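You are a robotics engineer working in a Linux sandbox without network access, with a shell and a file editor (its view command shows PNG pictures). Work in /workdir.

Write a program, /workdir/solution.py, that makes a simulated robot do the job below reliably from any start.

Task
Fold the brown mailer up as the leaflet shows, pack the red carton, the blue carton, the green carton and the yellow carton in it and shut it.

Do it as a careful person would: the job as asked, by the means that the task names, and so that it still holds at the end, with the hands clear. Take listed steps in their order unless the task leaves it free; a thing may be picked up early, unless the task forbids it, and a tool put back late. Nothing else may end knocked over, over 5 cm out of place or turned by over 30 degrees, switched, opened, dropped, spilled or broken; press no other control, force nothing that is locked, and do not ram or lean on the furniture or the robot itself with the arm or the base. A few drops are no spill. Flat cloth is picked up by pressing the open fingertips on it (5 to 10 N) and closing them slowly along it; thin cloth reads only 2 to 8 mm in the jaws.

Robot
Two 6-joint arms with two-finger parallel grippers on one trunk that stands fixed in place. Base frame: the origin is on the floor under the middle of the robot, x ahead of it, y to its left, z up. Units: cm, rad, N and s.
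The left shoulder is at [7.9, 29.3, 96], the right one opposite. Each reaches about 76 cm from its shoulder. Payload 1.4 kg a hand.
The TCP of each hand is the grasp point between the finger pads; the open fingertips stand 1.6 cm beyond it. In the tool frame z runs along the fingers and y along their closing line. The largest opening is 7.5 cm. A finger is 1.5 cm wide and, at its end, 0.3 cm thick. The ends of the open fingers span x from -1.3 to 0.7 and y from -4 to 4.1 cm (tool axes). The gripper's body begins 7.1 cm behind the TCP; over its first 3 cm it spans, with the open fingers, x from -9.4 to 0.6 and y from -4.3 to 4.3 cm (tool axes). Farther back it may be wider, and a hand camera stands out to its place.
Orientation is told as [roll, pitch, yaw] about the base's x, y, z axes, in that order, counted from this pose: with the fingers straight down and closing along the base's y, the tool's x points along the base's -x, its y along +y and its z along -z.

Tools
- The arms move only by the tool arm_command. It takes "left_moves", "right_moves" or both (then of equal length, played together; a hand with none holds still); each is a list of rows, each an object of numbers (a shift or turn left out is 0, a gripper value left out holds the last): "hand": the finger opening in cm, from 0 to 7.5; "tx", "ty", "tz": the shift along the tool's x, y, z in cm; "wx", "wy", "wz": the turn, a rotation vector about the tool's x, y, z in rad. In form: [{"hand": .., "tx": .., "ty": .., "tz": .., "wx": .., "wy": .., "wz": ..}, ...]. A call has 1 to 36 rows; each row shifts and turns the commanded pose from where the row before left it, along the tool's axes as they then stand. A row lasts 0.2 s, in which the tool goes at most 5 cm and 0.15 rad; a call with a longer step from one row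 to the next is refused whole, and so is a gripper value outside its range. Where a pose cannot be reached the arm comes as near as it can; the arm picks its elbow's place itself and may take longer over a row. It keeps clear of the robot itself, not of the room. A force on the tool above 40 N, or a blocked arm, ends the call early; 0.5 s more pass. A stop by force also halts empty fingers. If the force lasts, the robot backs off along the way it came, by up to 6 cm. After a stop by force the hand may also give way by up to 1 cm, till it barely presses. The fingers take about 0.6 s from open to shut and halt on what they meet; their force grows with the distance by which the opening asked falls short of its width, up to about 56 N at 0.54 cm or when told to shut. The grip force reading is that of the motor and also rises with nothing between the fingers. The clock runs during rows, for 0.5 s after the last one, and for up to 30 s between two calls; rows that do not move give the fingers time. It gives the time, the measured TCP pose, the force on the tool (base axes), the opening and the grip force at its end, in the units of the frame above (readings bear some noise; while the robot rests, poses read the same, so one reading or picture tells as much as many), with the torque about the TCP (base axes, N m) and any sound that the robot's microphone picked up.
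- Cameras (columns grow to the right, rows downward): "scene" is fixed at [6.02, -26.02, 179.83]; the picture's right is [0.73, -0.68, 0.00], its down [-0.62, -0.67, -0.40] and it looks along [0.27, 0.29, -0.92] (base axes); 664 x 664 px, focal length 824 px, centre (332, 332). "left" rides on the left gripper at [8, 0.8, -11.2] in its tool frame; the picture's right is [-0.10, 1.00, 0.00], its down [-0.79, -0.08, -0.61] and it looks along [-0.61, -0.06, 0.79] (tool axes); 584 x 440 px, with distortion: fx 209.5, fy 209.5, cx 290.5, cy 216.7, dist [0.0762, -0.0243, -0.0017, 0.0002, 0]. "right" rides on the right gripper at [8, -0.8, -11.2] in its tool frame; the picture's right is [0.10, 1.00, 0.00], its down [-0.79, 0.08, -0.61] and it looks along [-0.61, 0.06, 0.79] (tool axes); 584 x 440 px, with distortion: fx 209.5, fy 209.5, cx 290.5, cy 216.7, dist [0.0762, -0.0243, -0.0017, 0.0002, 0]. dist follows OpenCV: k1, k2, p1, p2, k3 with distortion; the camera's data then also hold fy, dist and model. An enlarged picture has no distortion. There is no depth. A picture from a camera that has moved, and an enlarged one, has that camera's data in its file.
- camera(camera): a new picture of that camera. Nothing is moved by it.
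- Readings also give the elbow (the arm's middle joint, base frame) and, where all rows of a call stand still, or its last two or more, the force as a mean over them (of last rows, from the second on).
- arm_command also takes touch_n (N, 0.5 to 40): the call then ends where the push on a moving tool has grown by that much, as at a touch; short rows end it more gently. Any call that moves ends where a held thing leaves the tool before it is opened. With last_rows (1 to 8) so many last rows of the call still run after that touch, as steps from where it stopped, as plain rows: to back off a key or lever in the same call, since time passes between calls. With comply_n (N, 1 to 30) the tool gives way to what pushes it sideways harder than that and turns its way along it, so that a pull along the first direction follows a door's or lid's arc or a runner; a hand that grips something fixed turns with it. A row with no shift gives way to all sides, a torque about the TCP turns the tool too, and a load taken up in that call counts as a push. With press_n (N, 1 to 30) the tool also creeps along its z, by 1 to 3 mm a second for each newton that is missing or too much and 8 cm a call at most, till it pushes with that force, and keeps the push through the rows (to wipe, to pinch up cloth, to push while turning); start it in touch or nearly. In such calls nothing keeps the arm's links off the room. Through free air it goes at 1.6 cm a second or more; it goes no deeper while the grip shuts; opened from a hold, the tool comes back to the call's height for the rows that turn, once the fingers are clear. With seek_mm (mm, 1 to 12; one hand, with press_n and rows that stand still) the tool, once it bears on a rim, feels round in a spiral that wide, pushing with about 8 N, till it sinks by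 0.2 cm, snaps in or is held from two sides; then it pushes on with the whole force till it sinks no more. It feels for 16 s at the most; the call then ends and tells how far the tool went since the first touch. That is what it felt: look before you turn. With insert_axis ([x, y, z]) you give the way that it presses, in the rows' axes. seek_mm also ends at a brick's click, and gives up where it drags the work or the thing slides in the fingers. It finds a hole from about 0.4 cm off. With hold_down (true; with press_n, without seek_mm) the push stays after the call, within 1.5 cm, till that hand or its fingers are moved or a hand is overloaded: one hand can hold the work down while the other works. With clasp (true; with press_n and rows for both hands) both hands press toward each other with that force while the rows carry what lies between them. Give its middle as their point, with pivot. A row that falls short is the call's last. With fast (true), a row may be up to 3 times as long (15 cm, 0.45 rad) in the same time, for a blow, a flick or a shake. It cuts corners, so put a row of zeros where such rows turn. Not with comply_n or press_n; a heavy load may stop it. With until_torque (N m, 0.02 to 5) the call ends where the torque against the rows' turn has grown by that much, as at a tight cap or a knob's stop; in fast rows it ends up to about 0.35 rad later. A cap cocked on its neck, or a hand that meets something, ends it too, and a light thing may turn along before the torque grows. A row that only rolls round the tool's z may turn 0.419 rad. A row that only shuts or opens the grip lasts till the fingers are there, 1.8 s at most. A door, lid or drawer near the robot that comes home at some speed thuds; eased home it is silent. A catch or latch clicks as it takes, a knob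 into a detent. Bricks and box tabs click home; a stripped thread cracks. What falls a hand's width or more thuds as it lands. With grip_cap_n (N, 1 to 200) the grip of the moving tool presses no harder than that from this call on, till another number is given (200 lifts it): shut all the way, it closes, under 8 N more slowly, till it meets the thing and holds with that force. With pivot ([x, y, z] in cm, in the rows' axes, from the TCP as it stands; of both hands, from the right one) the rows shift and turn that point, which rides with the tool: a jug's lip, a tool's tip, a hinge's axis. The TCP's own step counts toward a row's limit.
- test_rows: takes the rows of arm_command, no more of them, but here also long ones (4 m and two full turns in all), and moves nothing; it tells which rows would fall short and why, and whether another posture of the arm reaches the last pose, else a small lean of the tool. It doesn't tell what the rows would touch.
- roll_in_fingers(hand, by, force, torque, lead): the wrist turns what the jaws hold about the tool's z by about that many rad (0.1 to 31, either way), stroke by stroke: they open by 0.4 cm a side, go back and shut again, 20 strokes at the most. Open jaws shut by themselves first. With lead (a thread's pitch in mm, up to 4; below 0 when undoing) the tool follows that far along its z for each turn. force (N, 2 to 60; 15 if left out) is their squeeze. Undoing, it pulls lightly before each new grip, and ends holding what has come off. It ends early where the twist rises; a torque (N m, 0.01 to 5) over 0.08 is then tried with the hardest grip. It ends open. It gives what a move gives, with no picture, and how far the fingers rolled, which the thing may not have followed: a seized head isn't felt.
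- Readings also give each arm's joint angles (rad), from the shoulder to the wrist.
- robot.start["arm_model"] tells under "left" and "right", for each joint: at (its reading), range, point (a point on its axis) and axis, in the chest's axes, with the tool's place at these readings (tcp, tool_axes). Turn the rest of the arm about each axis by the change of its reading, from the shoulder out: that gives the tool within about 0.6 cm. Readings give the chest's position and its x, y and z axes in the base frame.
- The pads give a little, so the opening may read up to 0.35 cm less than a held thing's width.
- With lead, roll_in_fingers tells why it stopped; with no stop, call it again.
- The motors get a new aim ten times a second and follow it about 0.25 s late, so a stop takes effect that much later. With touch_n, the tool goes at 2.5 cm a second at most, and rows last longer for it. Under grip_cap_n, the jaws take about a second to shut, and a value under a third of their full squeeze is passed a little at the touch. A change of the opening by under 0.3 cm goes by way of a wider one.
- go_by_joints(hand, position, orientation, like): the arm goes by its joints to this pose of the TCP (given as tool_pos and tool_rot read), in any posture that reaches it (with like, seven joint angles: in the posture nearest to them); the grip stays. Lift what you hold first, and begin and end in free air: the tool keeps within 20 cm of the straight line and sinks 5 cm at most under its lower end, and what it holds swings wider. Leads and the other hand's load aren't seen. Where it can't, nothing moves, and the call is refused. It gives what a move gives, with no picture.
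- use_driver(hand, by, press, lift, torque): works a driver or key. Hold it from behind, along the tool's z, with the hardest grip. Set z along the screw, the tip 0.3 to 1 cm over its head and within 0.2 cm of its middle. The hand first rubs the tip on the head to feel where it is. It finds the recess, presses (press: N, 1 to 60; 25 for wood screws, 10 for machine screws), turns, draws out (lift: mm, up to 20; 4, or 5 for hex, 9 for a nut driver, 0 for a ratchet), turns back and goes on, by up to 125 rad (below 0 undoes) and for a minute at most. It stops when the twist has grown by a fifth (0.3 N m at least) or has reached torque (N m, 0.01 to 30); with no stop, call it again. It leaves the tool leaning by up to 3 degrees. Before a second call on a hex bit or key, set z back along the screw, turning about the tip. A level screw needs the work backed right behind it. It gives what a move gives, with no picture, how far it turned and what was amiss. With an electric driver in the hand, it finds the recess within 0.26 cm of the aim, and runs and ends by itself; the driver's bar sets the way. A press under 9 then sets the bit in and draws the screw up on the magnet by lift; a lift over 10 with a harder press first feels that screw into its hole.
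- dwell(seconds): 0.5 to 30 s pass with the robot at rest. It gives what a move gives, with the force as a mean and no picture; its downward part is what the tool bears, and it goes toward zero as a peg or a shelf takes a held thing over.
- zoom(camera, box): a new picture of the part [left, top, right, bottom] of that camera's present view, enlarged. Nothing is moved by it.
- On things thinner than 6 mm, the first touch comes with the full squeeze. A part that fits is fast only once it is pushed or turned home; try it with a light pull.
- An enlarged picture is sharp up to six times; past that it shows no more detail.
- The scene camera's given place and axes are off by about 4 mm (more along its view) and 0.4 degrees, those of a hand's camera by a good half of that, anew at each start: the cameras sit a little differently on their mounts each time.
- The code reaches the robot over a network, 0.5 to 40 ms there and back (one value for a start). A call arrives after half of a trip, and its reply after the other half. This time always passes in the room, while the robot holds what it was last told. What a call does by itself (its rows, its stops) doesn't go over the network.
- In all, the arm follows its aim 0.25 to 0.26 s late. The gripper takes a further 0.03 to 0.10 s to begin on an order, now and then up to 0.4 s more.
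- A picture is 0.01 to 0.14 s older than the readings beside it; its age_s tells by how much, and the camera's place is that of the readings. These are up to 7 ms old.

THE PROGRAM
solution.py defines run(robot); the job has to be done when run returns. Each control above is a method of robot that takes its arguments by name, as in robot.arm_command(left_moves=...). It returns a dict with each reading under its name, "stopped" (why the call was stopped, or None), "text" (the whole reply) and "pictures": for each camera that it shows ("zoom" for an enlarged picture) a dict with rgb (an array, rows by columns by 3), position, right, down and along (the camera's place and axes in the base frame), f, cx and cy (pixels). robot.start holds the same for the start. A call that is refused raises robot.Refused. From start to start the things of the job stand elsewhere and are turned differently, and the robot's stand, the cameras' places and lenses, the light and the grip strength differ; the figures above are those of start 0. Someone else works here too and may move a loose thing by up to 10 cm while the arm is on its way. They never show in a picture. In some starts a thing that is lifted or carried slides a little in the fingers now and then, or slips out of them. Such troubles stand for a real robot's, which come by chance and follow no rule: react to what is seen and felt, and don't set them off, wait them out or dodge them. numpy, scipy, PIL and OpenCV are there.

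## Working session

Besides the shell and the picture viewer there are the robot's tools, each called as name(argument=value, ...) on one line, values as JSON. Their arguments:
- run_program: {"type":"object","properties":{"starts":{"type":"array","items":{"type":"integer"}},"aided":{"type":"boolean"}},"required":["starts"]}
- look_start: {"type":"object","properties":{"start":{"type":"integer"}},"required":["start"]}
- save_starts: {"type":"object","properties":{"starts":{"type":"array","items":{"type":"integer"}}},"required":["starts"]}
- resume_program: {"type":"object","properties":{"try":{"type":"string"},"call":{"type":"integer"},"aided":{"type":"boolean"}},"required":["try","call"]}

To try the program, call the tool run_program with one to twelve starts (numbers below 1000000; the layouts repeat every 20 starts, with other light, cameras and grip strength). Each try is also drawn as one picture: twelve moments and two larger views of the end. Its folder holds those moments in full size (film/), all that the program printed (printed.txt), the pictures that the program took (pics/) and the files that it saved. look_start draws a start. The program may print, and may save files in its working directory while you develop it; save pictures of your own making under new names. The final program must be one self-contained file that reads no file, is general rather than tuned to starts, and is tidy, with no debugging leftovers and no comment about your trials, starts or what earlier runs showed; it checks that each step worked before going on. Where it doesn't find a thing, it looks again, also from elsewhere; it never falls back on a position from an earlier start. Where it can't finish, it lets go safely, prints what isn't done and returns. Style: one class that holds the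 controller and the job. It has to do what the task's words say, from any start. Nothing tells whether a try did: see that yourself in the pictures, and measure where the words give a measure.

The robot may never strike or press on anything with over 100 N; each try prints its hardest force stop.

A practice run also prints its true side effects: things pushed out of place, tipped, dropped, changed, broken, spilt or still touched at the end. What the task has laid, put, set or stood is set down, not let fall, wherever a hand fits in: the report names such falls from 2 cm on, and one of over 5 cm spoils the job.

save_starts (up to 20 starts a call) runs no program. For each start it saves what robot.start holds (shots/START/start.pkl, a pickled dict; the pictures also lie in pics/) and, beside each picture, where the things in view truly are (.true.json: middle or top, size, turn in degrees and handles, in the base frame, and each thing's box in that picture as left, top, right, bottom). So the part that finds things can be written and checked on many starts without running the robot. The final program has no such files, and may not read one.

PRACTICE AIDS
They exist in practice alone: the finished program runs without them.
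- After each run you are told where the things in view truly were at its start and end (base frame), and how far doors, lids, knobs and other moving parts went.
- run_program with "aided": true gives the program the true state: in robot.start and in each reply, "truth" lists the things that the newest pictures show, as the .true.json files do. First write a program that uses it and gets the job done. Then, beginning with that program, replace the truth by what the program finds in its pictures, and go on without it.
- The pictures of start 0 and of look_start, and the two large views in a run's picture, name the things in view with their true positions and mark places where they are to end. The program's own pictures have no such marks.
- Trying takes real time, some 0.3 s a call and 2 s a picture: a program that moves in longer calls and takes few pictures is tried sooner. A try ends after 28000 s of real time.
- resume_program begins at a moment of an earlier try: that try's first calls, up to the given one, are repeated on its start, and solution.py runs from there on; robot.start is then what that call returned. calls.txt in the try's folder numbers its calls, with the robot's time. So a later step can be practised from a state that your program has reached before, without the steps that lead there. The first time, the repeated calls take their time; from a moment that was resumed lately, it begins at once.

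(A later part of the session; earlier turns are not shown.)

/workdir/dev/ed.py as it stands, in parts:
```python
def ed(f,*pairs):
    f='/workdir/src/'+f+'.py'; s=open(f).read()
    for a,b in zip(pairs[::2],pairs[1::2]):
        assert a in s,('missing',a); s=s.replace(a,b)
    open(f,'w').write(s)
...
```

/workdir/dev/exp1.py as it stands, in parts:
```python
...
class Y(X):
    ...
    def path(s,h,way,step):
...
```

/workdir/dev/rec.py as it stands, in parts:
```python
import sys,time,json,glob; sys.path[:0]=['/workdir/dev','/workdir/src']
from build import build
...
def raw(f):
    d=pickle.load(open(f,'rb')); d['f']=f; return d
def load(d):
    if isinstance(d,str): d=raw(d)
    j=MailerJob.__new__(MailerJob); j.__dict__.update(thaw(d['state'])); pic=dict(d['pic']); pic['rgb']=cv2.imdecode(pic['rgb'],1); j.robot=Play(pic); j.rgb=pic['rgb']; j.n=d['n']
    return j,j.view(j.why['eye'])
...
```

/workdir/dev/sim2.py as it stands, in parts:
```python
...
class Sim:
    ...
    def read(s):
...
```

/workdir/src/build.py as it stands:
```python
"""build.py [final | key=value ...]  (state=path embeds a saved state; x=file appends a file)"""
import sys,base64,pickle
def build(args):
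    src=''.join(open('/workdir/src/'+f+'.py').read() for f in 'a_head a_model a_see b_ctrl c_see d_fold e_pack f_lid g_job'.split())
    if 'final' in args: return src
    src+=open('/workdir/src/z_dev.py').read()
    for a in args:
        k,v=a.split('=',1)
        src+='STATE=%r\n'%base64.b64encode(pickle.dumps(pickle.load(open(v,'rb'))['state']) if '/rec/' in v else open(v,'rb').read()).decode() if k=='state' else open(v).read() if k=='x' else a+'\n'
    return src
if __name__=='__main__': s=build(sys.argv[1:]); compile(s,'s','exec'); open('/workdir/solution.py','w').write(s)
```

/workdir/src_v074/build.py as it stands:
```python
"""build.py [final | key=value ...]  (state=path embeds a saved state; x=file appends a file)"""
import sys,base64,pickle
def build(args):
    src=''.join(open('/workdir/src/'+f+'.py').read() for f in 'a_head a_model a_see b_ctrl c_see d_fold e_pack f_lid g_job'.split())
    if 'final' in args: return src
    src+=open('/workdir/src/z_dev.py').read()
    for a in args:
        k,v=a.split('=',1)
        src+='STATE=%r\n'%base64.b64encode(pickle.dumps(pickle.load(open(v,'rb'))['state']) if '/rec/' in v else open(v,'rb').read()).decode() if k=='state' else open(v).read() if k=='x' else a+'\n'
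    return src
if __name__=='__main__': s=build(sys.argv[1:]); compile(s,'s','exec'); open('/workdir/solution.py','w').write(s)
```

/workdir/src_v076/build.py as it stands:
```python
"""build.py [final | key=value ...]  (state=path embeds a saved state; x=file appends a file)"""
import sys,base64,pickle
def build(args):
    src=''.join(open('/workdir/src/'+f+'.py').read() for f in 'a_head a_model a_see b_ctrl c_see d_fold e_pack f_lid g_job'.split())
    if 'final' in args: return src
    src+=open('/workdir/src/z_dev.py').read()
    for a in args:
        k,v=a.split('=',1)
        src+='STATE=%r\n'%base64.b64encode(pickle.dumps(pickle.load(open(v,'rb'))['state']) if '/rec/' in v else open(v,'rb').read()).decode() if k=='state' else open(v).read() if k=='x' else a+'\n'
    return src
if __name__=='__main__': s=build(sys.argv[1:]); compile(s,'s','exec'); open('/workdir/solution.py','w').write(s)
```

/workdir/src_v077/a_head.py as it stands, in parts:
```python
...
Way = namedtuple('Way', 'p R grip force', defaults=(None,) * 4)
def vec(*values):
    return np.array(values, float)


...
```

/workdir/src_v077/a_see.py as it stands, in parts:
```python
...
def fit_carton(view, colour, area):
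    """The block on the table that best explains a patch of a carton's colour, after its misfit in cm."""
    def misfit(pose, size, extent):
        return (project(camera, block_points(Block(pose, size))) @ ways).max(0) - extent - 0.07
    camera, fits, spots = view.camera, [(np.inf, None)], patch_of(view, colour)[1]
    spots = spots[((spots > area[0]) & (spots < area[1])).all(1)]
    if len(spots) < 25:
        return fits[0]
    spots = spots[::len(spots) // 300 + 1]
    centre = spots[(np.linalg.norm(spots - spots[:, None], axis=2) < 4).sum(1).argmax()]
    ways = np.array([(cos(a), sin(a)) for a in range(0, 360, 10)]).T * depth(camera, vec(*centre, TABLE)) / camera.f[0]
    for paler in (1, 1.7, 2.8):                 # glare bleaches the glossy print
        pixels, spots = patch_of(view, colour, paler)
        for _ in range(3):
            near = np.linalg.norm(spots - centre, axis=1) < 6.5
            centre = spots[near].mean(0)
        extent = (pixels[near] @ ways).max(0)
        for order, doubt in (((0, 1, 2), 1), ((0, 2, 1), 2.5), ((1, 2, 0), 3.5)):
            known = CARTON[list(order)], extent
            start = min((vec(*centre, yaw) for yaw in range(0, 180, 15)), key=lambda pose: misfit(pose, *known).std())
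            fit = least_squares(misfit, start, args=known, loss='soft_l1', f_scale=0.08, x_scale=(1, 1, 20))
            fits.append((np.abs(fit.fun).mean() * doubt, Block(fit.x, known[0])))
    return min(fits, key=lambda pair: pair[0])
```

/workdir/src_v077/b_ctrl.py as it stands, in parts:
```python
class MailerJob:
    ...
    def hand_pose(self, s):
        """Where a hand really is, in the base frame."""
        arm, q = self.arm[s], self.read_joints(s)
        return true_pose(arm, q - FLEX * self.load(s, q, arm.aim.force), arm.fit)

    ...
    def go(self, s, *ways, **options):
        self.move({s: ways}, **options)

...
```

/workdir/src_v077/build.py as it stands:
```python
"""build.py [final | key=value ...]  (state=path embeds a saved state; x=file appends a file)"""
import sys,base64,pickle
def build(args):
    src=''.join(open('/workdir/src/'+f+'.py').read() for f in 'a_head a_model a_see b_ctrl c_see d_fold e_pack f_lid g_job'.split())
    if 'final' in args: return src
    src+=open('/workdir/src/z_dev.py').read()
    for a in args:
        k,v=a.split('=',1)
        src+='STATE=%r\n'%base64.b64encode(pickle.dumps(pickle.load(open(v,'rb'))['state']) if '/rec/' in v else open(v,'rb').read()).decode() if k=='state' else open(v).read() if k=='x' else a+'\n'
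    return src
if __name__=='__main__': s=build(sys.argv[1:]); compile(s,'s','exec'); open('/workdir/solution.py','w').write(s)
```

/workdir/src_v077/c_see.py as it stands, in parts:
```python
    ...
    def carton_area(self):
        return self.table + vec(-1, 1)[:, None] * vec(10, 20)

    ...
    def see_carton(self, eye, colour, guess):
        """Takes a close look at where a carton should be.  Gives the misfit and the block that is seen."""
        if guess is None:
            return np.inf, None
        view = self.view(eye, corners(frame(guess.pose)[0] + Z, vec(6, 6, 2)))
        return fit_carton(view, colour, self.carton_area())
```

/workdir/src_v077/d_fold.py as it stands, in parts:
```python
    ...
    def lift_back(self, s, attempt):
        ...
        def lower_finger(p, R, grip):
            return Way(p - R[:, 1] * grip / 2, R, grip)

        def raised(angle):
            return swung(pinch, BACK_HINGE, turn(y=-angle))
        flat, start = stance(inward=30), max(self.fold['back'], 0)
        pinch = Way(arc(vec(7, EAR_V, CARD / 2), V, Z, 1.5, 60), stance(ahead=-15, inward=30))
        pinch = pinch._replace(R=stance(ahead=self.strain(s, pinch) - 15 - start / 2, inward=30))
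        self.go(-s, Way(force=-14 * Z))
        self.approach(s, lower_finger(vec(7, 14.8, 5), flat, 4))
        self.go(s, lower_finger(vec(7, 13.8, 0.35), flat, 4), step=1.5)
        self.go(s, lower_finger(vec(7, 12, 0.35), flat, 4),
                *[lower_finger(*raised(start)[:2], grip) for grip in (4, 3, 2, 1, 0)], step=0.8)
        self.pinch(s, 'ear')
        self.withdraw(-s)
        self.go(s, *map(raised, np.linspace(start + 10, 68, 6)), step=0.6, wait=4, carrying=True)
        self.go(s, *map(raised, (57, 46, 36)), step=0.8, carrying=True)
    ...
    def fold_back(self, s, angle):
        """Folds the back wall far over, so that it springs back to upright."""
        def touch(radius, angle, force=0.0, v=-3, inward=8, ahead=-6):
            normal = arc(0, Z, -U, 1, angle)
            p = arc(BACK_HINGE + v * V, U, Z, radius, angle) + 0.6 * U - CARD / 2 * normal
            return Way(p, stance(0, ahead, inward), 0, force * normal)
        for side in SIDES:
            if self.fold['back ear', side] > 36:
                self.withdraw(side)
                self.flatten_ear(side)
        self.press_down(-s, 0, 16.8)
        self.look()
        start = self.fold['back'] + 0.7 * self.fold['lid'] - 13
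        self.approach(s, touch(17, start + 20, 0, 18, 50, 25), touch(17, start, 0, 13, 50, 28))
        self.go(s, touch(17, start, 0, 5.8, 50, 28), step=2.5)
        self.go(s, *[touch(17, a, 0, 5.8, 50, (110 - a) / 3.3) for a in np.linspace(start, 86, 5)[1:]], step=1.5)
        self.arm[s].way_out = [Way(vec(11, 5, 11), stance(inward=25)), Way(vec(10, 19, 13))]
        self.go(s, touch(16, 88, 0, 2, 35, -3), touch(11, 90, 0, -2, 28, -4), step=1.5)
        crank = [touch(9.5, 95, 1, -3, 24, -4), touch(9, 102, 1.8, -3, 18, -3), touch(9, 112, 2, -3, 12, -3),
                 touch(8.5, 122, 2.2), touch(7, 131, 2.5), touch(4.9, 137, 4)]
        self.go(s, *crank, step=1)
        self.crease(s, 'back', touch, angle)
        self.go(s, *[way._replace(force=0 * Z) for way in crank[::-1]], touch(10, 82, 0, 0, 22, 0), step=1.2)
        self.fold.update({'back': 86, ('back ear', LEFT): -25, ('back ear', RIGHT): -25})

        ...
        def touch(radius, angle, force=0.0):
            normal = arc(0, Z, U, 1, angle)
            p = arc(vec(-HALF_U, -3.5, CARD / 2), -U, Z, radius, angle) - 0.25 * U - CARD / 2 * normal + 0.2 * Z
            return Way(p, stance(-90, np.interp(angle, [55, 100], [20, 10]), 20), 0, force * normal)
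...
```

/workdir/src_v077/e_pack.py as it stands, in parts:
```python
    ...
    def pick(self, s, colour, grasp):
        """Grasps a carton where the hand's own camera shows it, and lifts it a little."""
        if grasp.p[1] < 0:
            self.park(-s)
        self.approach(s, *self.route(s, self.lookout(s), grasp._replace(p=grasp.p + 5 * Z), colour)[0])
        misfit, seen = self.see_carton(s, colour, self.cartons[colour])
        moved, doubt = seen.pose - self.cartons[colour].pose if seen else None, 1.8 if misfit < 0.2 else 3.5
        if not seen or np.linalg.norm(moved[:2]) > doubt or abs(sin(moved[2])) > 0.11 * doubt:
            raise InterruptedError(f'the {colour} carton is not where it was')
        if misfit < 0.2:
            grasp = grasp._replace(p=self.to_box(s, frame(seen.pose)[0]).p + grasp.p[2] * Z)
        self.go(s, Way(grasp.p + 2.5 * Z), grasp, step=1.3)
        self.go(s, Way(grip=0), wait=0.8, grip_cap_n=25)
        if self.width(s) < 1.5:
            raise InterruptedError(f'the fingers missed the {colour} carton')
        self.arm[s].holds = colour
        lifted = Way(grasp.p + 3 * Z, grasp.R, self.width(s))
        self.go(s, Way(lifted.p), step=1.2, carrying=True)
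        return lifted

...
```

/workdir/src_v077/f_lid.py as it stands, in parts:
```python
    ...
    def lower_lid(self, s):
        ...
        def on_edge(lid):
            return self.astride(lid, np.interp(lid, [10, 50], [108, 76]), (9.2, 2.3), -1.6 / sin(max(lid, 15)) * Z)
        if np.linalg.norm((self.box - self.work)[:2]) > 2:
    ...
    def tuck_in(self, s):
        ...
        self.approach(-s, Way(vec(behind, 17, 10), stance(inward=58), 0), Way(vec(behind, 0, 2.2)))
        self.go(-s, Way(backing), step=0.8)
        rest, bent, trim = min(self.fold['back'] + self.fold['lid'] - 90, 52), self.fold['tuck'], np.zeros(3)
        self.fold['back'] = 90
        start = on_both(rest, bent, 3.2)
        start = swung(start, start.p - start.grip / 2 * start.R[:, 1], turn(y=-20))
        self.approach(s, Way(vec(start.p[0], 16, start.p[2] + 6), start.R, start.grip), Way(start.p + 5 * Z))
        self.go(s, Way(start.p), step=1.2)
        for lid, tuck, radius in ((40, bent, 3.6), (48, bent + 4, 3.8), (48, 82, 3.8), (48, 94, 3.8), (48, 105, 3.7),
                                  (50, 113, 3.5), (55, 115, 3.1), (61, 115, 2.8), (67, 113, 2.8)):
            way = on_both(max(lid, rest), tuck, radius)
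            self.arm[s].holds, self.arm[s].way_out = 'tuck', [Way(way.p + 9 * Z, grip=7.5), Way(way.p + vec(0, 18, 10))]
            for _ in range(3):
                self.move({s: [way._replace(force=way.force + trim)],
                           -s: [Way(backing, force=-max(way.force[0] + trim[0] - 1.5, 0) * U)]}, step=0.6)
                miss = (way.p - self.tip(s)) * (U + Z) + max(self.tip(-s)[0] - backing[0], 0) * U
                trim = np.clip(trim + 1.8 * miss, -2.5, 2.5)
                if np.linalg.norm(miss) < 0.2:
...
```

```bash
cd /workdir && for n in 28 37; do echo "## $n"; sed -n '/-- lifting the back/,/-- folding the back/p' runs/077_start$n/log.txt | cut -c1-190 | head -60; done
```

```text
## 28
-- lifting the back wall
79 95 approach l @6.5,5.0,3.8 e-0.2,0.0,-0.1 F0,-0,2 w0.00  box 29.9,7.9,-10.0/0
80 98 press_down l @6.5,5.0,0.3 e-0.4,0.1,0.0 F2,-1,30 w0.00  box 29.9,7.9,-10.0/0
81 99 approach r @7.3,14.3,6.0 e-0.1,-0.5,0.2 F-2,2,0 w0.02  box 29.9,7.9,-10.0/0
82 100 pry_ear r @7.3,14.2,1.0 e-0.3,0.1,0.1 F0,0,1 w0.02  box 29.9,7.9,-10.0/0
83 102 pry_ear r @7.3,14.0,0.0 e0.0,-0.0,0.1 F-3,3,5 w0.02  box 29.9,7.9,-10.0/0
84 103 pry_ear r @7.3,13.5,0.0 e-0.2,-0.0,0.1 F-4,15,6 w0.02  box 29.9,7.9,-10.0/0
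85 107 pry_ear r @7.3,12.3,3.2 e0.4,-1.4,0.2 F-1,1,-0 w0.02  box 29.9,7.9,-10.0/0 Rbe=12
86 108 pry_ear r @7.3,14.5,3.7 e0.2,-0.2,-0.2 F3,-3,-1 w0.02  box 29.9,7.9,-10.0/0
87 109 withdraw r @7.3,14.3,6.0 e0.1,-0.1,-0.1 F0,-0,-2 w0.02  box 29.9,7.9,-10.0/0
88 111 withdraw r @5.3,23.4,14.0 e0.3,0.0,-0.2 F3,0,-1 w7.49  box 29.9,7.9,-10.0/0
  look 89 29.9,8.0,-10.0 [B=0] [Rbe=10] | err 0.0,0.1,0.0
91 113 lift_back l @6.5,4.9,0.3 e-0.2,0.0,0.1 F-1,2,22 w0.00  box 29.9,7.9,-10.0/0
92 115 approach r @7.0,13.1,6.0 e-0.4,0.0,0.1 F-3,2,2 w3.99  box 29.9,7.9,-10.0/0
93 116 lift_back r @7.0,12.1,1.3 e-0.2,0.1,0.0 F-1,2,2 w3.99  box 29.9,7.9,-10.0/0
94 119 lift_back r @7.0,9.2,1.5 e0.4,0.0,-0.0 F2,1,3 w0.24  box 29.8,8.0,-10.0/0 Rbe=59
95 120 pinch r @7.0,9.2,1.5 e0.4,0.0,-0.0 F1,-0,2 w0.20  box 29.8,8.0,-10.0/0
96 122 withdraw l @6.5,4.9,0.3 e-0.1,0.1,0.1 F0,0,8 w0.00  box 29.8,8.0,-10.0/0
97 123 withdraw l @6.5,5.0,3.8 e0.2,0.1,-0.2 F0,1,-3 w0.00  box 30.4,8.6,-14.0/3 Lid=3
98 125 withdraw l @-3.1,23.8,14.0 e0.1,0.1,-0.3 F-3,-2,0 w7.48  box 30.5,8.6,-14.0/3
99 132 lift_back r @4.6,9.2,2.4 e-0.0,-0.6,0.5 F-2,1,3 w0.21  box 28.7,9.1,-13.0/3 B=22 Lid=0 Rbe=62
100 133 lift_back r @5.9,9.2,2.3 e-0.8,-0.2,0.1 F-2,-0,5 w0.21  box 29.5,9.1,-16.0/1 B=28 Rbe=56
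  look 101 29.6,9.1,-16.7 | err -0.0,-0.0,-0.7
103 136 carry r @7.6,9.5,2.3 e0.0,-0.6,0.5 F-2,0,4 w0.21  box 33.7,4.8,-2.0/3 F=3
104 137 withdraw r @7.6,9.5,2.3 e-0.0,-0.3,0.3 F-1,1,2 w4.01  box 32.5,5.3,-5.0/0 B=10 Rbe=34
105 139 withdraw r @5.8,13.2,7.9 e0.1,-0.1,-0.1 F3,-2,-2 w4.01  box 32.5,5.3,-5.0/0
106 140 withdraw r @0.0,24.0,14.0 e0.7,-0.2,-0.1 F0,0,-2 w7.46  box 32.5,5.3,-5.0/0
  look 107 32.5,5.3,-5.8 [B=9] [Rbe=31] | err 0.0,-0.0,-0.8 Rbe-2
110 143 withdraw l @-2.4,23.9,14.0 e-0.1,-0.1,0.0 F-3,-1,2 w7.48  box 32.5,5.3,-5.0/0
111 145 approach l @3.5,5.0,3.8 e-0.4,0.2,-0.1 F0,1,2 w0.03  box 32.5,5.3,-5.0/0
112 148 press_down l @3.5,5.0,0.3 e-0.3,0.1,-0.1 F-1,1,29 w0.03  box 32.5,5.3,-5.0/0
113 149 lift_back l @3.5,5.0,0.3 e-0.1,0.1,0.1 F2,-1,24 w0.03  box 32.5,5.3,-5.0/0
114 150 approach r @7.0,13.1,6.0 e-0.5,0.1,0.4 F-3,1,0 w4.00  box 32.5,5.3,-5.0/0
115 152 lift_back r @7.0,12.1,1.3 e-1.1,-0.1,0.8 F-2,2,8 w3.96  box 32.5,5.3,-5.0/0
  !! stopped in row 11 (left hand): the force on the tool passed its limit at 40 N ; the commanded pose is now the measured one
116 154 lift_back r @6.7,9.3,1.8 e0.0,0.0,0.0 F-3,1,-0 w0.19  box 32.4,5.7,-9.0/0 B=3 Rbe=62
lifting the back wall: stopped in row 11 (left hand): the force on the tool passed its limit at 40 N (the readings are from after the stop); the commanded pose is now the measured one
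117 156 withdraw r @6.8,8.8,2.0 e0.1,0.2,-0.1 F0,0,1 w1.02  box 32.5,5.7,-8.0/0 B=8 Rbe=59
118 160 withdraw r @2.4,23.9,14.0 e0.5,-0.3,0.1 F0,-0,-2 w7.46  box 32.5,5.7,-8.0/0 Rbe=37
120 162 withdraw l @3.5,5.0,3.8 e-0.1,0.1,-0.4 F-0,-0,-3 w0.03  box 32.5,5.7,-8.0/0
121 164 withdraw l @-2.4,23.9,14.0 e0.3,0.4,-0.3 F-3,-2,0 w7.49  box 32.5,5.7,-8.0/0
  look 123 32.5,5.6,-8.4 [B=7] [Rbe=35] | err -0.0,-0.1,-0.4
126 168 approach l @3.5,5.0,3.8 e-0.5,0.2,0.1 F-0,1,1 w0.00  box 32.5,5.7,-8.0/0
127 171 press_down l @3.5,5.0,0.3 e-0.4,0.1,0.0 F1,-0,29 w0.00  box 32.5,5.7,-8.0/0
128 172 lift_back l @3.5,5.0,0.3 e-0.2,0.1,0.1 F1,-0,23 w0.00  box 32.5,5.7,-8.0/0
129 174 approach r @7.0,13.1,6.0 e-0.4,0.1,-0.1 F-2,1,1 w4.01  box 32.5,5.7,-8.0/0
130 175 lift_back r @7.0,12.1,1.3 e-0.3,0.1,-0.1 F-3,3,3 w4.01  box 32.5,5.7,-8.0/0
131 178 lift_back r @6.8,9.2,1.7 e0.0,0.2,-0.1 F2,-2,0 w0.22  box 32.3,6.0,-12.0/0 B=3 Rbe=60
132 179 pinch r @6.8,9.2,1.7 e0.0,0.2,-0.1 F1,-1,-1 w0.22  box 32.3,6.0,-13.0/0
133 180 withdraw l @3.5,5.0,0.3 e-0.2,0.1,0.1 F2,1,9 w0.00  box 32.3,6.0,-13.0/0
134 181 withdraw l @3.5,5.0,3.8 e0.1,0.0,-0.2 F1,-0,-1 w0.00  box 32.6,6.2,-14.0/5 B=7
135 183 withdraw l @-3.5,23.7,14.0 e0.2,0.2,0.0 F-3,-2,0 w7.50  box 32.7,6.3,-14.0/5
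136 191 lift_back r @4.6,9.2,2.4 e0.1,-0.8,0.6 F-0,-1,-1 w0.19  box 33.1,7.5,-19.0/1 B=44 Rbe=53
137 192 lift_back r @5.9,9.2,2.3 e0.8,-0.4,0.5 F-2,1,2 w0.19  box 34.2,6.9,-18.0/1 B=30 Rbe=55
  look 138 34.5,7.0,-18.4 | err 0.8,0.2,-0.4
  GUARD 138 pose
140 194 carry r @5.9,10.0,2.3 e0.4,-0.3,0.3 F-4,0,2 w0.19  box 31.7,3.7,0.0/1
141 196 withdraw r @5.9,10.0,2.3 e0.1,-0.1,0.2 F-2,1,1 w4.04  box 31.0,3.7,-1.0/0 B=19 Rbe=37
142 197 withdraw r @4.8,13.7,8.1 e0.2,-0.1,-0.2 F3,-2,-1 w4.04  box 31.0,3.7,-1.0/0
143 199 withdraw r @0.0,24.0,14.0 e0.8,-0.0,0.0 F0,-0,-2 w7.44  box 31.0,3.7,-1.0/0
## 37
-- lifting the back wall
95 114 approach r @6.5,5.0,3.8 e-0.4,0.1,0.1 F-0,0,1 w0.00  box 29.7,-1.6,7.0/0
96 117 press_down r @6.5,5.0,0.3 e-0.2,0.1,0.1 F-0,-0,28 w0.00  box 29.7,-1.6,7.0/0
97 118 approach l @7.3,14.3,6.0 e0.0,-0.3,-0.0 F-3,1,0 w0.00  box 29.7,-1.6,7.0/0
98 120 pry_ear l @7.3,14.2,1.0 e-0.2,0.1,0.1 F-0,0,1 w0.00  box 29.7,-1.6,7.0/0
99 121 pry_ear l @7.3,14.0,0.0 e-0.0,0.1,0.0 F-1,1,10 w0.00  box 29.7,-1.6,7.0/0
100 122 pry_ear l @7.3,13.5,0.0 e-0.1,-0.0,0.1 F-5,11,5 w0.00  box 29.7,-1.6,7.0/0
101 126 pry_ear l @7.3,12.3,3.2 e-0.1,-0.1,0.1 F1,4,-0 w0.00  box 29.7,-1.6,7.0/0 Lbe=41
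102 128 pry_ear l @7.3,14.5,3.7 e-0.0,-0.1,-0.1 F2,-1,-2 w0.00  box 29.7,-1.6,7.0/0 Lbe=17
103 128 withdraw l @7.3,14.3,6.0 e0.1,-0.0,-0.1 F-1,-0,-2 w0.00  box 29.7,-1.6,7.0/0
104 130 withdraw l @4.2,23.7,14.0 e0.4,0.1,-0.2 F0,1,-2 w7.52  box 29.7,-1.6,7.0/0
  look 105 29.7,-1.6,6.9 [B=-0] [Lbe=15] | err -0.0,0.0,-0.1
107 132 lift_back r @6.6,5.1,0.3 e-0.1,0.0,0.1 F3,-1,21 w0.00  box 29.7,-1.6,7.0/0
108 134 approach l @7.0,13.1,6.0 e-0.1,0.0,-0.0 F-3,1,1 w4.04  box 29.7,-1.6,7.0/0
109 135 lift_back l @7.0,12.1,1.3 e-0.3,0.2,-0.1 F-1,1,2 w4.04  box 29.7,-1.6,7.0/0
  !! stopped in row 9 (right hand): the force on the tool passed its limit at 40 N ; the commanded pose is now the measured one
110 137 lift_back l @6.6,9.9,1.3 e0.0,0.0,0.0 F2,-2,-2 w1.97  box 29.6,-1.9,9.0/0 Lbe=41
lifting the back wall: stopped in row 9 (right hand): the force on the tool passed its limit at 40 N (the readings are from after the stop); the commanded pose is now the measured one
111 138 withdraw l @7.2,8.0,2.2 e0.2,0.5,-0.2 F-3,2,1 w2.99  box 29.7,-1.9,7.0/0 Lbe=50
112 142 withdraw l @4.2,23.7,14.0 e0.4,0.0,-0.1 F-0,1,-1 w7.46  box 29.6,-2.0,8.0/0 Lbe=24
114 144 withdraw r @6.5,5.0,3.8 e-0.0,0.2,-0.4 F0,-1,-2 w0.00  box 29.6,-2.0,8.0/0
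115 146 withdraw r @-1.5,24.0,14.0 e0.1,0.2,-0.1 F2,2,-1 w7.51  box 29.6,-2.0,8.0/0
  look 117 29.6,-2.0,7.7 [B=-0] [Lbe=23] | err -0.0,0.0,-0.3
120 150 approach r @6.5,5.0,3.8 e-0.6,0.4,0.2 F-0,0,1 w0.00  box 29.6,-2.0,8.0/0
121 153 press_down r @6.5,5.0,0.3 e-0.3,0.2,0.0 F-1,-0,29 w0.00  box 29.6,-2.0,8.0/0
122 155 lift_back r @6.5,5.0,0.3 e-0.2,0.1,0.1 F2,0,22 w0.00  box 29.6,-2.0,8.0/0
123 156 approach l @7.0,13.1,6.0 e-0.5,0.1,0.1 F-3,0,1 w3.99  box 29.6,-2.0,8.0/0
124 157 lift_back l @7.0,12.1,1.3 e-0.4,0.1,-0.1 F0,1,2 w3.99  box 29.6,-2.0,8.0/0
125 160 lift_back l @7.0,9.2,1.4 e0.6,0.1,-0.1 F2,0,5 w0.24  box 29.6,-2.0,8.0/0 Lbe=58
126 161 pinch l @7.0,9.2,1.4 e0.6,0.1,-0.1 F1,0,5 w0.26  box 29.6,-2.0,8.0/0
127 163 withdraw r @6.5,5.0,0.3 e-0.2,0.1,0.1 F-0,1,8 w0.00  box 29.6,-2.0,8.0/0
128 164 withdraw r @6.5,5.0,3.8 e0.1,0.1,-0.2 F0,-0,-2 w0.00  box 30.1,-2.6,12.0/3
129 166 withdraw r @-1.8,24.0,14.0 e-0.2,0.3,-0.1 F-1,-1,-0 w7.45  box 30.1,-2.6,12.0/3 Lid=3
130 172 lift_back l @4.6,9.2,2.4 e-0.0,-0.5,0.3 F-2,1,2 w0.20  box 28.2,-3.0,12.0/2 B=23 Lid=0 Lbe=61
131 174 lift_back l @5.9,9.2,2.3 e-1.3,-0.1,0.0 F-1,1,4 w0.20  box 28.6,-3.1,15.0/0 B=27 Lbe=56
  look 132 28.4,-3.0,14.2 | err -0.4,0.1,-0.8
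134 176 carry l @8.3,9.3,2.3 e-0.0,-0.3,0.4 F-2,-1,3 w0.20  box 34.2,0.8,3.0/2
135 178 withdraw l @8.3,9.3,2.3 e-0.0,-0.2,0.3 F-3,0,2 w4.02  box 33.4,0.3,5.0/0 B=10 Lbe=34
136 179 withdraw l @6.5,13.0,7.9 e0.3,0.1,-0.0 F2,-1,-1 w4.02  box 33.4,0.3,5.0/0
137 181 withdraw l @0.0,24.0,14.0 e0.6,-0.1,-0.0 F-0,0,-1 w7.48  box 33.4,0.3,5.0/0
  look 138 33.2,0.3,4.6 [B=10] [Lbe=32] | err -0.2,-0.0,-0.4
141 183 withdraw r @-1.9,23.9,14.0 e-0.2,0.3,-0.1 F-2,0,1 w7.45  box 33.4,0.3,5.0/0
142 185 approach r @3.5,5.0,3.8 e-0.4,0.2,0.3 F0,1,2 w0.02  box 33.4,0.3,5.0/0
143 188 press_down r @3.5,5.0,0.3 e-0.2,0.2,0.0 F-0,1,29 w0.02  box 33.4,0.3,5.0/0
144 189 lift_back r @3.5,5.0,0.3 e-0.1,0.0,0.1 F-2,1,20 w0.02  box 33.4,0.3,5.0/0
145 190 approach l @7.0,13.1,6.0 e-0.5,0.0,0.2 F-3,1,1 w4.00  box 33.4,0.3,5.0/0
146 192 lift_back l @7.0,12.1,1.3 e-0.3,-0.0,0.2 F0,1,1 w4.00  box 33.4,0.3,5.0/0
147 194 lift_back l @6.8,9.3,1.7 e-0.0,0.2,-0.1 F-2,-1,1 w0.23  box 33.0,0.0,9.0/0 B=5 Lbe=60
148 196 pinch l @6.8,9.3,1.7 e-0.0,0.2,-0.1 F-2,-1,1 w0.23  box 33.0,0.0,9.0/0
149 197 withdraw r @3.5,5.0,0.3 e-0.1,0.1,0.1 F-3,2,8 w0.02  box 33.0,0.0,9.0/0
150 198 withdraw r @3.5,5.0,3.8 e0.2,0.1,-0.2 F0,0,-2 w0.02  box 33.5,-0.2,11.0/4 Lbe=62
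151 200 withdraw r @-1.9,23.9,14.0 e-0.0,0.2,-0.3 F3,1,-0 w7.51  box 33.5,-0.2,11.0/4
153 209 lift_back l @4.6,9.2,2.4 e-0.4,-0.5,0.4 F-1,0,5 w0.23  box 35.3,-1.7,23.0/0 B=59 Lbe=44
154 210 lift_back l @5.9,9.2,2.3 e0.8,-0.1,0.3 F-2,-0,0 w0.23  box 35.1,-0.8,15.0/0 B=31 Lbe=56
  look 155 35.6,-1.0,14.7 | err 0.8,-0.3,0.7
157 212 carry l @5.5,9.9,2.3 e0.4,-0.1,0.2 F-3,0,2 w0.23  box 31.4,2.0,0.0/0
158 213 withdraw l @5.5,9.9,2.3 e0.0,0.1,0.0 F0,-1,0 w4.02  box 31.1,2.1,0.0/0 B=28 Lbe=36
159 215 withdraw l @4.4,13.6,8.1 e0.4,-0.1,-0.0 F0,-1,-3 w4.02  box 31.1,2.1,0.0/0
160 216 withdraw l @0.0,24.0,14.0 e0.2,-0.0,0.0 F1,-0,-2 w7.50  box 31.1,2.1,0.0/0
  look 161 31.0,2.1,-0.7 [B=28] [Lbe=34] | err -0.1,-0.0,-0.7 Lbe-2
```

```bash
cd /workdir && sed -n '/-- folding the back/,/== MARK 3/p' runs/077_start26/log.txt | cut -c1-150 | grep -v crease | head -50; sed -n 45,62p src/a_head.py; sed -n '/^def off_beam/,/^def /p' src/a_model.py; grep -n -i "tuck" src/a_model.py
```

```text
-- folding the back
189 253 approach r @-0.0,16.8,3.8 e-0.6,0.5,0.2 F0,0,1 w0.02  box 31.7,0.3,1.0/0
190 256 press_down r @-0.0,16.8,0.3 e-0.1,0.5,0.1 F-1,-0,28 w0.02  box 31.7,0.2,1.0/0 B=25
  look 191 31.7,0.3,0.6 | err -0.0,0.1,-0.4
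193 259 approach l @22.5,13.0,3.3 e-0.6,0.1,0.0 F-4,-1,1 w0.00  box 31.7,0.2,1.0/0
194 260 fold_back l @22.5,5.8,3.3 e-0.2,-0.1,0.1 F-3,0,2 w0.00  box 31.7,0.2,1.0/0
195 264 fold_back l @7.1,5.8,17.1 e0.1,0.1,-0.3 F3,-0,-0 w0.00  box 31.7,0.2,1.0/0 B=21
196 266 fold_back l @5.9,-2.0,11.2 e0.1,-0.0,0.0 F-4,1,-0 w0.00  box 31.7,0.2,1.0/0
197 269 fold_back l @2.3,-3.0,3.6 e-0.9,0.5,0.0 F-4,3,0 w0.00  box 31.7,0.2,1.0/0
203 282 fold_back l @7.3,0.0,10.0 e-0.2,0.2,-0.1 F4,-3,-1 w0.00  box 31.7,0.2,1.0/0
204 283 withdraw l @11.0,5.0,11.0 e0.3,0.2,0.1 F-5,2,-0 w0.00  box 31.7,0.2,1.0/0
205 285 withdraw l @0.3,24.0,14.0 e-0.1,0.3,0.0 F4,1,0 w7.48  box 31.7,0.2,1.0/0
  look 206 31.7,0.3,0.6 [B=20] | err -0.0,0.1,-0.4 Rbe-51
  GUARD 206  Rbe -25>-16(35)
  look 208 31.7,0.3,0.7 | err -0.0,0.1,-0.3 Rbe-36
  GUARD 208  Rbe -16>-0(35)
210 289 approach l @22.6,13.0,2.1 e-0.5,0.1,0.1 F-1,-0,2 w0.04  box 31.7,0.2,1.0/0
211 290 fold_back l @22.6,5.8,2.1 e-0.2,0.1,0.0 F-4,1,2 w0.04  box 31.7,0.2,1.0/0
212 294 fold_back l @7.1,5.8,17.1 e0.1,0.1,-0.1 F3,1,-0 w0.04  box 31.7,0.2,1.0/0
213 296 fold_back l @5.9,-2.0,11.2 e-0.1,0.1,0.1 F-3,3,1 w0.04  box 31.7,0.2,1.0/0
214 299 fold_back l @2.3,-3.0,3.6 e-0.9,0.5,0.1 F-3,1,1 w0.04  box 31.7,0.2,1.0/0
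220 312 fold_back l @7.3,-0.0,10.0 e-0.2,0.2,-0.1 F4,-3,-1 w0.04  box 31.7,0.2,1.0/0
221 314 withdraw l @11.0,5.0,11.0 e0.1,0.2,-0.1 F-4,2,1 w0.04  box 31.7,0.2,1.0/0
222 316 withdraw l @0.3,24.0,14.0 e-0.2,0.1,-0.0 F2,1,0 w7.54  box 31.7,0.2,1.0/0
  look 223 31.7,0.3,0.7 [B=20] | err 0.0,0.1,-0.3 Rbe-51
  GUARD 223  Rbe -25>-16(35)
  look 225 31.7,0.3,0.7 | err 0.0,0.1,-0.3 Rbe-36
  GUARD 225  Rbe -16>-1(35)
227 319 approach l @22.6,13.0,2.2 e-0.7,0.1,0.1 F-3,-1,2 w0.00  box 31.7,0.2,1.0/0
228 320 fold_back l @22.6,5.8,2.2 e-0.1,-0.1,0.1 F-3,2,2 w0.00  box 31.7,0.2,1.0/0
229 324 fold_back l @7.1,5.8,17.1 e0.5,0.3,-0.2 F4,1,-1 w0.00  box 31.7,0.2,1.0/4 Lid=8 Rfe=3 Ro=3
230 326 fold_back l @5.9,-2.0,11.2 e0.5,-0.1,0.1 F-3,2,0 w0.00  box 31.7,0.2,1.0/0 B=84 Lid=6 Ro=-0
231 330 fold_back l @2.3,-3.0,3.6 e-1.1,0.1,0.7 F-1,2,10 w0.00  box 31.7,0.3,1.0/0 B=139 Rbe=-4
237 342 fold_back l @7.3,-0.0,10.0 e-0.2,0.2,-0.1 F4,-2,-0 w0.00  box 31.7,0.3,1.0/0 B=90 Rbe=-15
238 344 withdraw l @11.0,5.0,11.0 e0.1,0.1,0.0 F-5,0,-0 w0.00  box 31.7,0.3,1.0/0 Lbe=-25
239 346 withdraw l @0.3,24.0,14.0 e-0.4,0.3,0.0 F2,1,-1 w7.50  box 31.7,0.3,1.0/0
  look 240 31.7,0.3,0.7 [B=90] | err -0.0,-0.0,-0.3
== MARK 3 call 241 t 345.7 box 31.7,0.3,1.0/0 B=90 Lbe=-25 Rbe=-15
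# The mailer.
CARD = 0.3                                      # thickness
HALF_U, HALF_V = 5.15, 8.83                     # half the base
WALL, LID, EAR = 5.5, 9.9, 4.72                 # lengths from hinge to far end
EAR_V, WING_V = 8.5, 7.72                       # hinges of the ears and of the lid's wings
BACK_HINGE = np.array([HALF_U, 0, CARD / 2])
FLAP_U = -2.4                                   # where the side flaps are handled
END = {'back': 1, 'front': -1}

# The cartons.
HUES = {'red': (0, 14, 0.5), 'blue': (218, 22, 0.4),        # hue, its spread, least saturation
        'green': (145, 35, 0.35), 'yellow': (47, 8, 0.58)}
COLOURS = list(HUES)
CARTON = np.array([6.2, 3.2, 2.0])

# A waypoint of a hand: tip, axes, opening and the force it is to exert.  None keeps the last.
Way = namedtuple('Way', 'p R grip force', defaults=(None,) * 4)

def off_beam(way):
    """A waypoint in the base frame, leant back as far as it takes to keep the hand off the robot's beam."""
    for back in range(0, 50, 2):
        R = turn(y=back) @ way.R
        if gap(way.p + hand_points(0) @ R.T, BEAM) > 0:
            break
    return way._replace(R=R)


# A panel of the flat blank: what it hangs on, a point and the axis of that hinge, and its outline.
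Panel = namedtuple('Panel', 'parent pivot axis outline')


def make_panels():
67:        'tuck': Panel('lid', 20.55 * U, -V, doubled(V, (20.55, 7.25), (23.15, 7.25), (24, 7.08), (24.72, 6.6),
```

```bash
cd /workdir && sed -n '/-- lowering the lid/,$p' runs/077_start34/log.txt | cut -c1-170 | grep -v "withdraw.*14.0" | sed 's/ box [^ ]*//' | head -70; for n in 21 23 24 25 26 27 28 30 31 35 37; do echo -n "$n: "; sed -n '/MARK 8/,$p' runs/077_start$n/log.txt | grep -v "look\|MARK" | grep -o "^-- [a-z]*\| T=[0-9]*" | tr -d '\n'; echo; done
```

```text
-- lowering the lid
539 814 withdraw l @-5.1,2.5,3.6 e-0.3,0.2,-0.1 F-2,1,0 w0.22 
540 816 withdraw l @-5.1,2.5,3.6 e-0.3,0.2,-0.1 F-1,0,-0 w3.97 
541 817 withdraw l @-5.2,2.5,7.6 e-0.0,-0.0,-0.3 F1,-1,-2 w3.97 
  look 543 36.9,0.5,0.4 | err -0.0,0.0,-0.6
546 826 approach l @4.4,-1.5,19.5 e0.0,-0.0,-0.2 F-5,3,-1 w3.89 
547 829 lower_lid l @4.4,-1.5,15.0 e-0.5,0.3,-0.5 F-4,3,2 w2.51  Lid=1 T=120
548 832 lower_lid l @0.6,-1.5,14.1 e-0.2,0.5,-0.5 F4,-2,3 w2.58  Lid=20
  look 549 36.5,0.6,0.8 | err 0.1,-0.1,-0.2 T-7
551 838 lower_lid l @-3.3,-1.5,11.0 e-0.4,0.4,-0.4 F2,-1,1 w2.95  Lid=52 T=93
552 839 withdraw l @-3.3,-1.5,11.0 e-0.2,0.3,-0.2 F-1,2,-1 w2.92 
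553 840 withdraw l @-1.0,-1.5,19.0 e0.2,-0.2,-0.1 F-1,-1,-2 w5.02  Lid=28 T=70
  look 555 36.1,0.4,1.3 [Lid=30] [T=71] | err -0.1,0.0,0.3
-- tucking the lid in
558 850 approach r @8.6,-0.0,2.2 e-0.5,-0.1,0.3 F-4,1,2 w0.01 
559 851 tuck_in r @6.0,0.0,2.2 e-0.4,-0.1,-0.0 F4,-1,-3 w0.01 
560 855 approach l @-0.0,-1.5,18.7 e-0.1,-0.1,0.2 F-4,2,-1 w5.68 
561 857 tuck_in l @-0.0,-1.5,13.7 e-0.4,0.2,-0.0 F-1,1,2 w5.71  T=75
562 858 tuck_in l @-1.8,-1.5,11.5 e-0.0,-0.1,-0.0 F-4,3,1 w6.01  Lid=38 T=81
563 860 tuck_in l @-2.5,-1.5,10.3 e-0.2,0.2,-0.2 F3,-2,3 w6.01  Lid=48
564 860 tuck_in l @-2.5,-1.5,10.3 e0.0,0.1,-0.2 F-1,2,2 w6.01  T=85
565 861 tuck_in l @-2.4,-1.5,10.1 e0.1,0.1,-0.2 F2,-2,0 w6.04  Lid=46 T=93
566 862 tuck_in l @-2.4,-1.5,10.1 e0.2,0.1,-0.2 F2,-1,-1 w6.04 
567 862 tuck_in l @-2.4,-1.5,10.1 e0.2,0.0,-0.1 F-0,1,1 w6.01 
568 864 tuck_in l @-2.1,-1.5,9.8 e0.3,0.1,-0.1 F3,-2,1 w5.28  T=105
569 865 tuck_in l @-2.1,-1.5,9.8 e0.3,-0.1,-0.0 F0,1,1 w5.23 
570 865 tuck_in l @-2.1,-1.5,9.8 e0.2,-0.1,-0.0 F2,-3,0 w5.25 
571 867 tuck_in l @-1.8,-1.5,9.6 e-0.1,-0.0,-0.2 F1,-3,1 w4.75  T=110
572 868 tuck_in l @-1.8,-1.5,9.6 e-0.1,-0.1,-0.1 F-3,4,1 w4.74 
573 869 tuck_in l @-1.7,-1.5,9.4 e0.1,-0.0,-0.0 F1,-1,2 w4.22  T=120
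574 869 tuck_in l @-1.9,-1.5,9.0 e0.2,-0.0,0.0 F1,-0,3 w4.30  Lid=50
575 870 tuck_in l @-1.9,-1.5,9.0 e0.1,-0.1,-0.0 F-0,1,2 w4.30 
  !! stopped in row 2 (left hand): the held thing left the tool; the commanded pose is now the measured one
577 872 tuck_in l @-2.2,-1.5,8.3 e0.6,-0.1,0.3 F3,-3,2 w3.58  Lid=53 T=131
578 874 tuck_in l @-2.2,-1.5,8.3 e0.6,-0.2,0.3 F-2,3,2 w3.70 
579 874 tuck_in l @-2.2,-1.5,8.3 e0.5,-0.3,0.4 F1,-3,4 w3.65 
580 876 tuck_in l @-2.5,-1.5,7.6 e0.3,-0.1,0.1 F1,-4,2 w4.09  Lid=62 T=124
581 877 tuck_in l @-2.5,-1.5,7.6 e0.4,-0.2,0.2 F1,-0,1 w3.65  T=131
582 878 tuck_in l @-2.5,-1.5,7.6 e0.4,-0.1,0.2 F-0,1,2 w3.65 
583 880 tuck_in l @-3.3,-1.5,7.3 e0.6,-0.1,0.2 F-1,2,4 w4.70  Lid=66 T=113
584 885 tuck_in l @-4.2,-1.5,6.8 e0.8,-0.1,-0.1 F-1,1,4 w5.65  Lid=90 T=90
585 886 withdraw l @-4.2,-1.5,6.8 e0.5,-0.2,-0.0 F-1,2,2 w5.65 
586 888 withdraw l @-2.5,-1.5,16.6 e0.2,-0.1,-0.2 F1,-1,-2 w7.47  Lid=85
  look 589 35.7,0.4,0.9 [Lid=97] [T=90] | err 0.0,0.1,-0.1 Lid+12
591 895 withdraw r @8.6,0.0,2.2 e0.2,0.0,0.2 F-5,-0,1 w0.01 
  look 594 35.7,0.3,1.0 | err 0.0,0.0,-0.0
597 902 approach l @-2.0,-1.5,14.0 e-0.0,-0.0,0.1 F-2,3,-0 w0.00  T=94
598 903 press_lid l @-1.8,-1.5,9.6 e-0.1,0.2,0.2 F-1,0,0 w0.00 
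599 910 press_lid l @-2.8,-1.5,5.9 e0.2,0.4,-0.3 F-1,3,8 w0.00  Lid=91 T=88
600 911 withdraw l @-2.8,-1.5,5.9 e0.2,0.3,-0.2 F-3,3,1 w0.00 
  look 603 35.7,0.3,1.0 [Lid=97] [T=90] | err -0.0,-0.0,-0.0 Lid+8?
== MARK 9 call 605 t 915.2 F=87 B=91 Lid=88 T=91 Lfe=89 Lbe=90 Lo=90 Lt=81 Li=98 Lw=94 Rfe=89 Rbe=90 Ro=90 Rt=82 Ri=97 Rw=94
The mailer is folded, packed and shut.
END F=87 B=91 Lid=88 T=91 Lfe=89 Lbe=90 Lo=90 Lt=81 Li=98 Lw=94 Rfe=89 Rbe=90 Ro=90 Rt=82 Ri=97 Rw=94
21: -- lowering T=110 T=84 T=63-- tucking T=67 T=70 T=78 T=94 T=101 T=109 T=113 T=118 T=130 T=126 T=107 T=91 T=88 T=88
23: -- lowering T=118 T=126 T=104 T=71-- tucking T=77 T=85 T=95 T=107 T=110 T=116 T=125 T=128 T=132 T=128 T=134 T=114 T=89 T=91 T=88 T=89
24: -- lowering T=115 T=95 T=67-- tucking T=75 T=80 T=84 T=92 T=94 T=99 T=106 T=119 T=129 T=123 T=130 T=105 T=91 T=88 T=88
25: -- lowering T=119 T=89 T=69-- tucking T=76 T=80 T=75 T=83 T=86 T=93 T=101 T=109 T=117 T=128 T=131 T=129 T=127 T=107 T=91 T=88 T=88
26: -- lowering T=116 T=124 T=89 T=71-- tucking T=75 T=82 T=79 T=86 T=91 T=95 T=109 T=115 T=121 T=130 T=126 T=109 T=90 T=88
27: -- lowering T=114 T=117 T=93 T=67-- tucking T=73 T=79 T=83 T=89 T=104 T=111 T=114 T=121 T=119 T=100 T=89 T=88
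28: -- lowering T=120 T=123 T=94 T=71-- tucking T=77 T=84 T=80 T=88 T=91 T=94 T=108 T=111 T=117 T=122 T=102 T=88 T=88
30: -- lowering T=120 T=123 T=97 T=71-- tucking T=77 T=84 T=80 T=86 T=89 T=97 T=110 T=115 T=124 T=131 T=129 T=112 T=88 T=88
31: -- lowering T=125 T=128 T=108 T=72-- tucking T=81 T=89 T=82 T=89 T=94 T=99 T=102 T=106 T=113 T=124 T=130 T=111 T=88 T=88
35: -- lowering T=119 T=126 T=97 T=72-- tucking T=77 T=87 T=92 T=106 T=112 T=121 T=118 T=123 T=130 T=109 T=89 T=88
37: -- lowering T=110 T=84 T=63-- tucking T=66 T=71 T=76 T=86 T=96 T=107 T=113 T=122 T=101 T=92 T=88 T=88
```

```bash
cd /workdir && cat dev/ed.py && cat > /tmp/c4.py <<'E'
import sys,re; sys.path.insert(0,'/workdir/dev')
from rec import *
out={}
F=[f for f in sorted(glob.glob('/workdir/runs/07[67]_*/rec/*.pkl'))]
import os
if os.path.exists('/tmp/c4.lst'): F=open('/tmp/c4.lst').read().split()
K=[]
for f in F:
    d=raw(f); w=d['state']['why']
    if 'pick' not in w['who'] or 'see_carton' not in w['who']: continue
    K.append(f); j,v=load(d); s=j.why['eye']; p=j.hand_pose(s)[0]
    col=min(j.cartons,key=lambda c:np.linalg.norm(j.cartons[c].pose[:2]-p[:2])); t=d['T']['cartons'][col]
    m,b=fit_carton(v,col,j.carton_area())
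    if b is None: continue
    e=b.pose-vec(*t['centre'][:2],t['yaw']); e[2]=(e[2]+90)%180-90
    if (m>.15 or np.abs(e*[1,1,.2]).max()>.7) and '077_start31' not in f: print(f[14:],col,round(m,2),e.round(1),'moved %.1f'%np.linalg.norm(j.cartons[col].pose[:2]-t['centre'][:2]))
open('/tmp/c4.lst','w').write(' '.join(K)); print(len(K))
E
python3 /tmp/c4.py
cat > /tmp/e.py <<'E'
import sys; sys.path.insert(0,'/workdir/dev')
from ed import *
ed('d_fold',"self.go(-s, Way(force=-14 * Z))","self.go(-s, Way(force=-10 * Z))",
"""        self.go(s, touch(17, start, 0, 5.8, 50, 28), step=2.5)
        self.go(s, *[touch(17, a, 0, 5.8, 50, (110 - a) / 3.3) for a in np.linspace(start, 86, 5)[1:]], step=1.5)
""","""        self.go(s, touch(17, start, 0, 5.2, 50, 28), step=2.5)
        self.go(s, *[touch(17, a, 0, 5.2 - a / 60, 50, (110 - a) / 3.3) for a in np.linspace(start, 86, 5)[1:]], step=1.5)
""")
ed('e_pack',"""colour)[0])
        misfit, seen = self.see_carton(""","""colour)[0])
        self.go(s, Way(), wait=0.6)
        misfit, seen = self.see_carton(""")
ed('f_lid',"[10, 50], [108, 76]","[10, 50], [102, 76]",
"""(48, 94, 3.8), (48, 105, 3.7),
                                  (50, 113, 3.5), (55, 115, 3.1), (61, 115, 2.8), (67, 113, 2.8))""","""(48, 94, 3.8), (48, 103, 3.7),
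                                  (50, 109, 3.5), (55, 110, 3.1), (61, 110, 2.8), (67, 109, 2.8))""")
ed('a_see',"""            start = min((vec(*centre, yaw) for yaw in range(0, 180, 15)), key=lambda pose: misfit(pose, *known).std())
""","""            start = min((vec(*centre, yaw) for yaw in range(0, 180, 15)),
                        key=lambda pose: misfit(pose, *known).reshape(2, -1).sum(0).std())
""")
E
python3 /tmp/e.py; echo new; python3 /tmp/c4.py
```

```text
def ed(f,*pairs):
    f='/workdir/src/'+f+'.py'; s=open(f).read()
    for a,b in zip(pairs[::2],pairs[1::2]):
        assert a in s,('missing',a); s=s.replace(a,b)
    open(f,'w').write(s)
def fn(f,name,new):
    "replace a whole function/method"
    import re
    f='/workdir/src/'+f+'.py'; s=open(f).read(); m=re.search(r'^( *)def '+name+r'\(',s,re.M); ind=len(m.group(1))
    e=re.search(r'\n\n+(?= {0,%d}\S|\Z)'%ind,s[m.start():]); end=m.start()+e.start() if e else len(s)
    open(f,'w').write(s[:m.start()]+new.strip('\n')+s[end:] if new else s[:m.start()]+s[m.start()+e.end():])
076_start0/rec/0442.pkl yellow 0.17 [ 0.2  0.1 -0.2] moved 7.9
076_start12/rec/0078.pkl blue 0.03 [0.8 0.2 0.2] moved 5.2
076_start16/rec/0465.pkl red 0.38 [ 0.  -0.2 -0.3] moved 0.2
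076_start17/rec/0191.pkl red 0.64 [ 0.  -0.3 50.8] moved 0.2
076_start18/rec/0445.pkl green 0.22 [ 0.3  0.1 -0.2] moved 0.2
077_start28/rec/0525.pkl green 0.63 [ 0.8 -0.3 88.6] moved 0.3
077_start28/rec/0536.pkl green 0.63 [  0.5  -0.4 -88.6] moved 0.3
077_start30/rec/0440.pkl green 0.18 [ 1.9 -1.4 -2.4] moved 0.2
077_start30/rec/0451.pkl green 0.06 [ 1.  -0.7 -0.4] moved 0.2
077_start37/rec/0511.pkl green 0.02 [ 0.9 -0.1 -0.1] moved 0.2
188
new
076_start0/rec/0442.pkl yellow 0.17 [ 0.2  0.1 -0.2] moved 7.9
076_start12/rec/0078.pkl blue 0.03 [0.8 0.2 0.2] moved 5.2
076_start18/rec/0445.pkl green 0.22 [ 0.3  0.1 -0.2] moved 0.2
077_start28/rec/0525.pkl green 0.05 [ 0.8 -0.2 -0.1] moved 0.3
077_start30/rec/0440.pkl green 0.13 [ 1.9 -1.4 -2.9] moved 0.2
077_start30/rec/0451.pkl green 0.04 [ 1.  -0.7 -0.3] moved 0.2
077_start37/rec/0511.pkl green 0.02 [ 0.9 -0.1 -0.1] moved 0.2
188
```

```bash
cd /workdir && python3 src/build.py TRUTH=False GUARD=False
```

```text
(no output)
```

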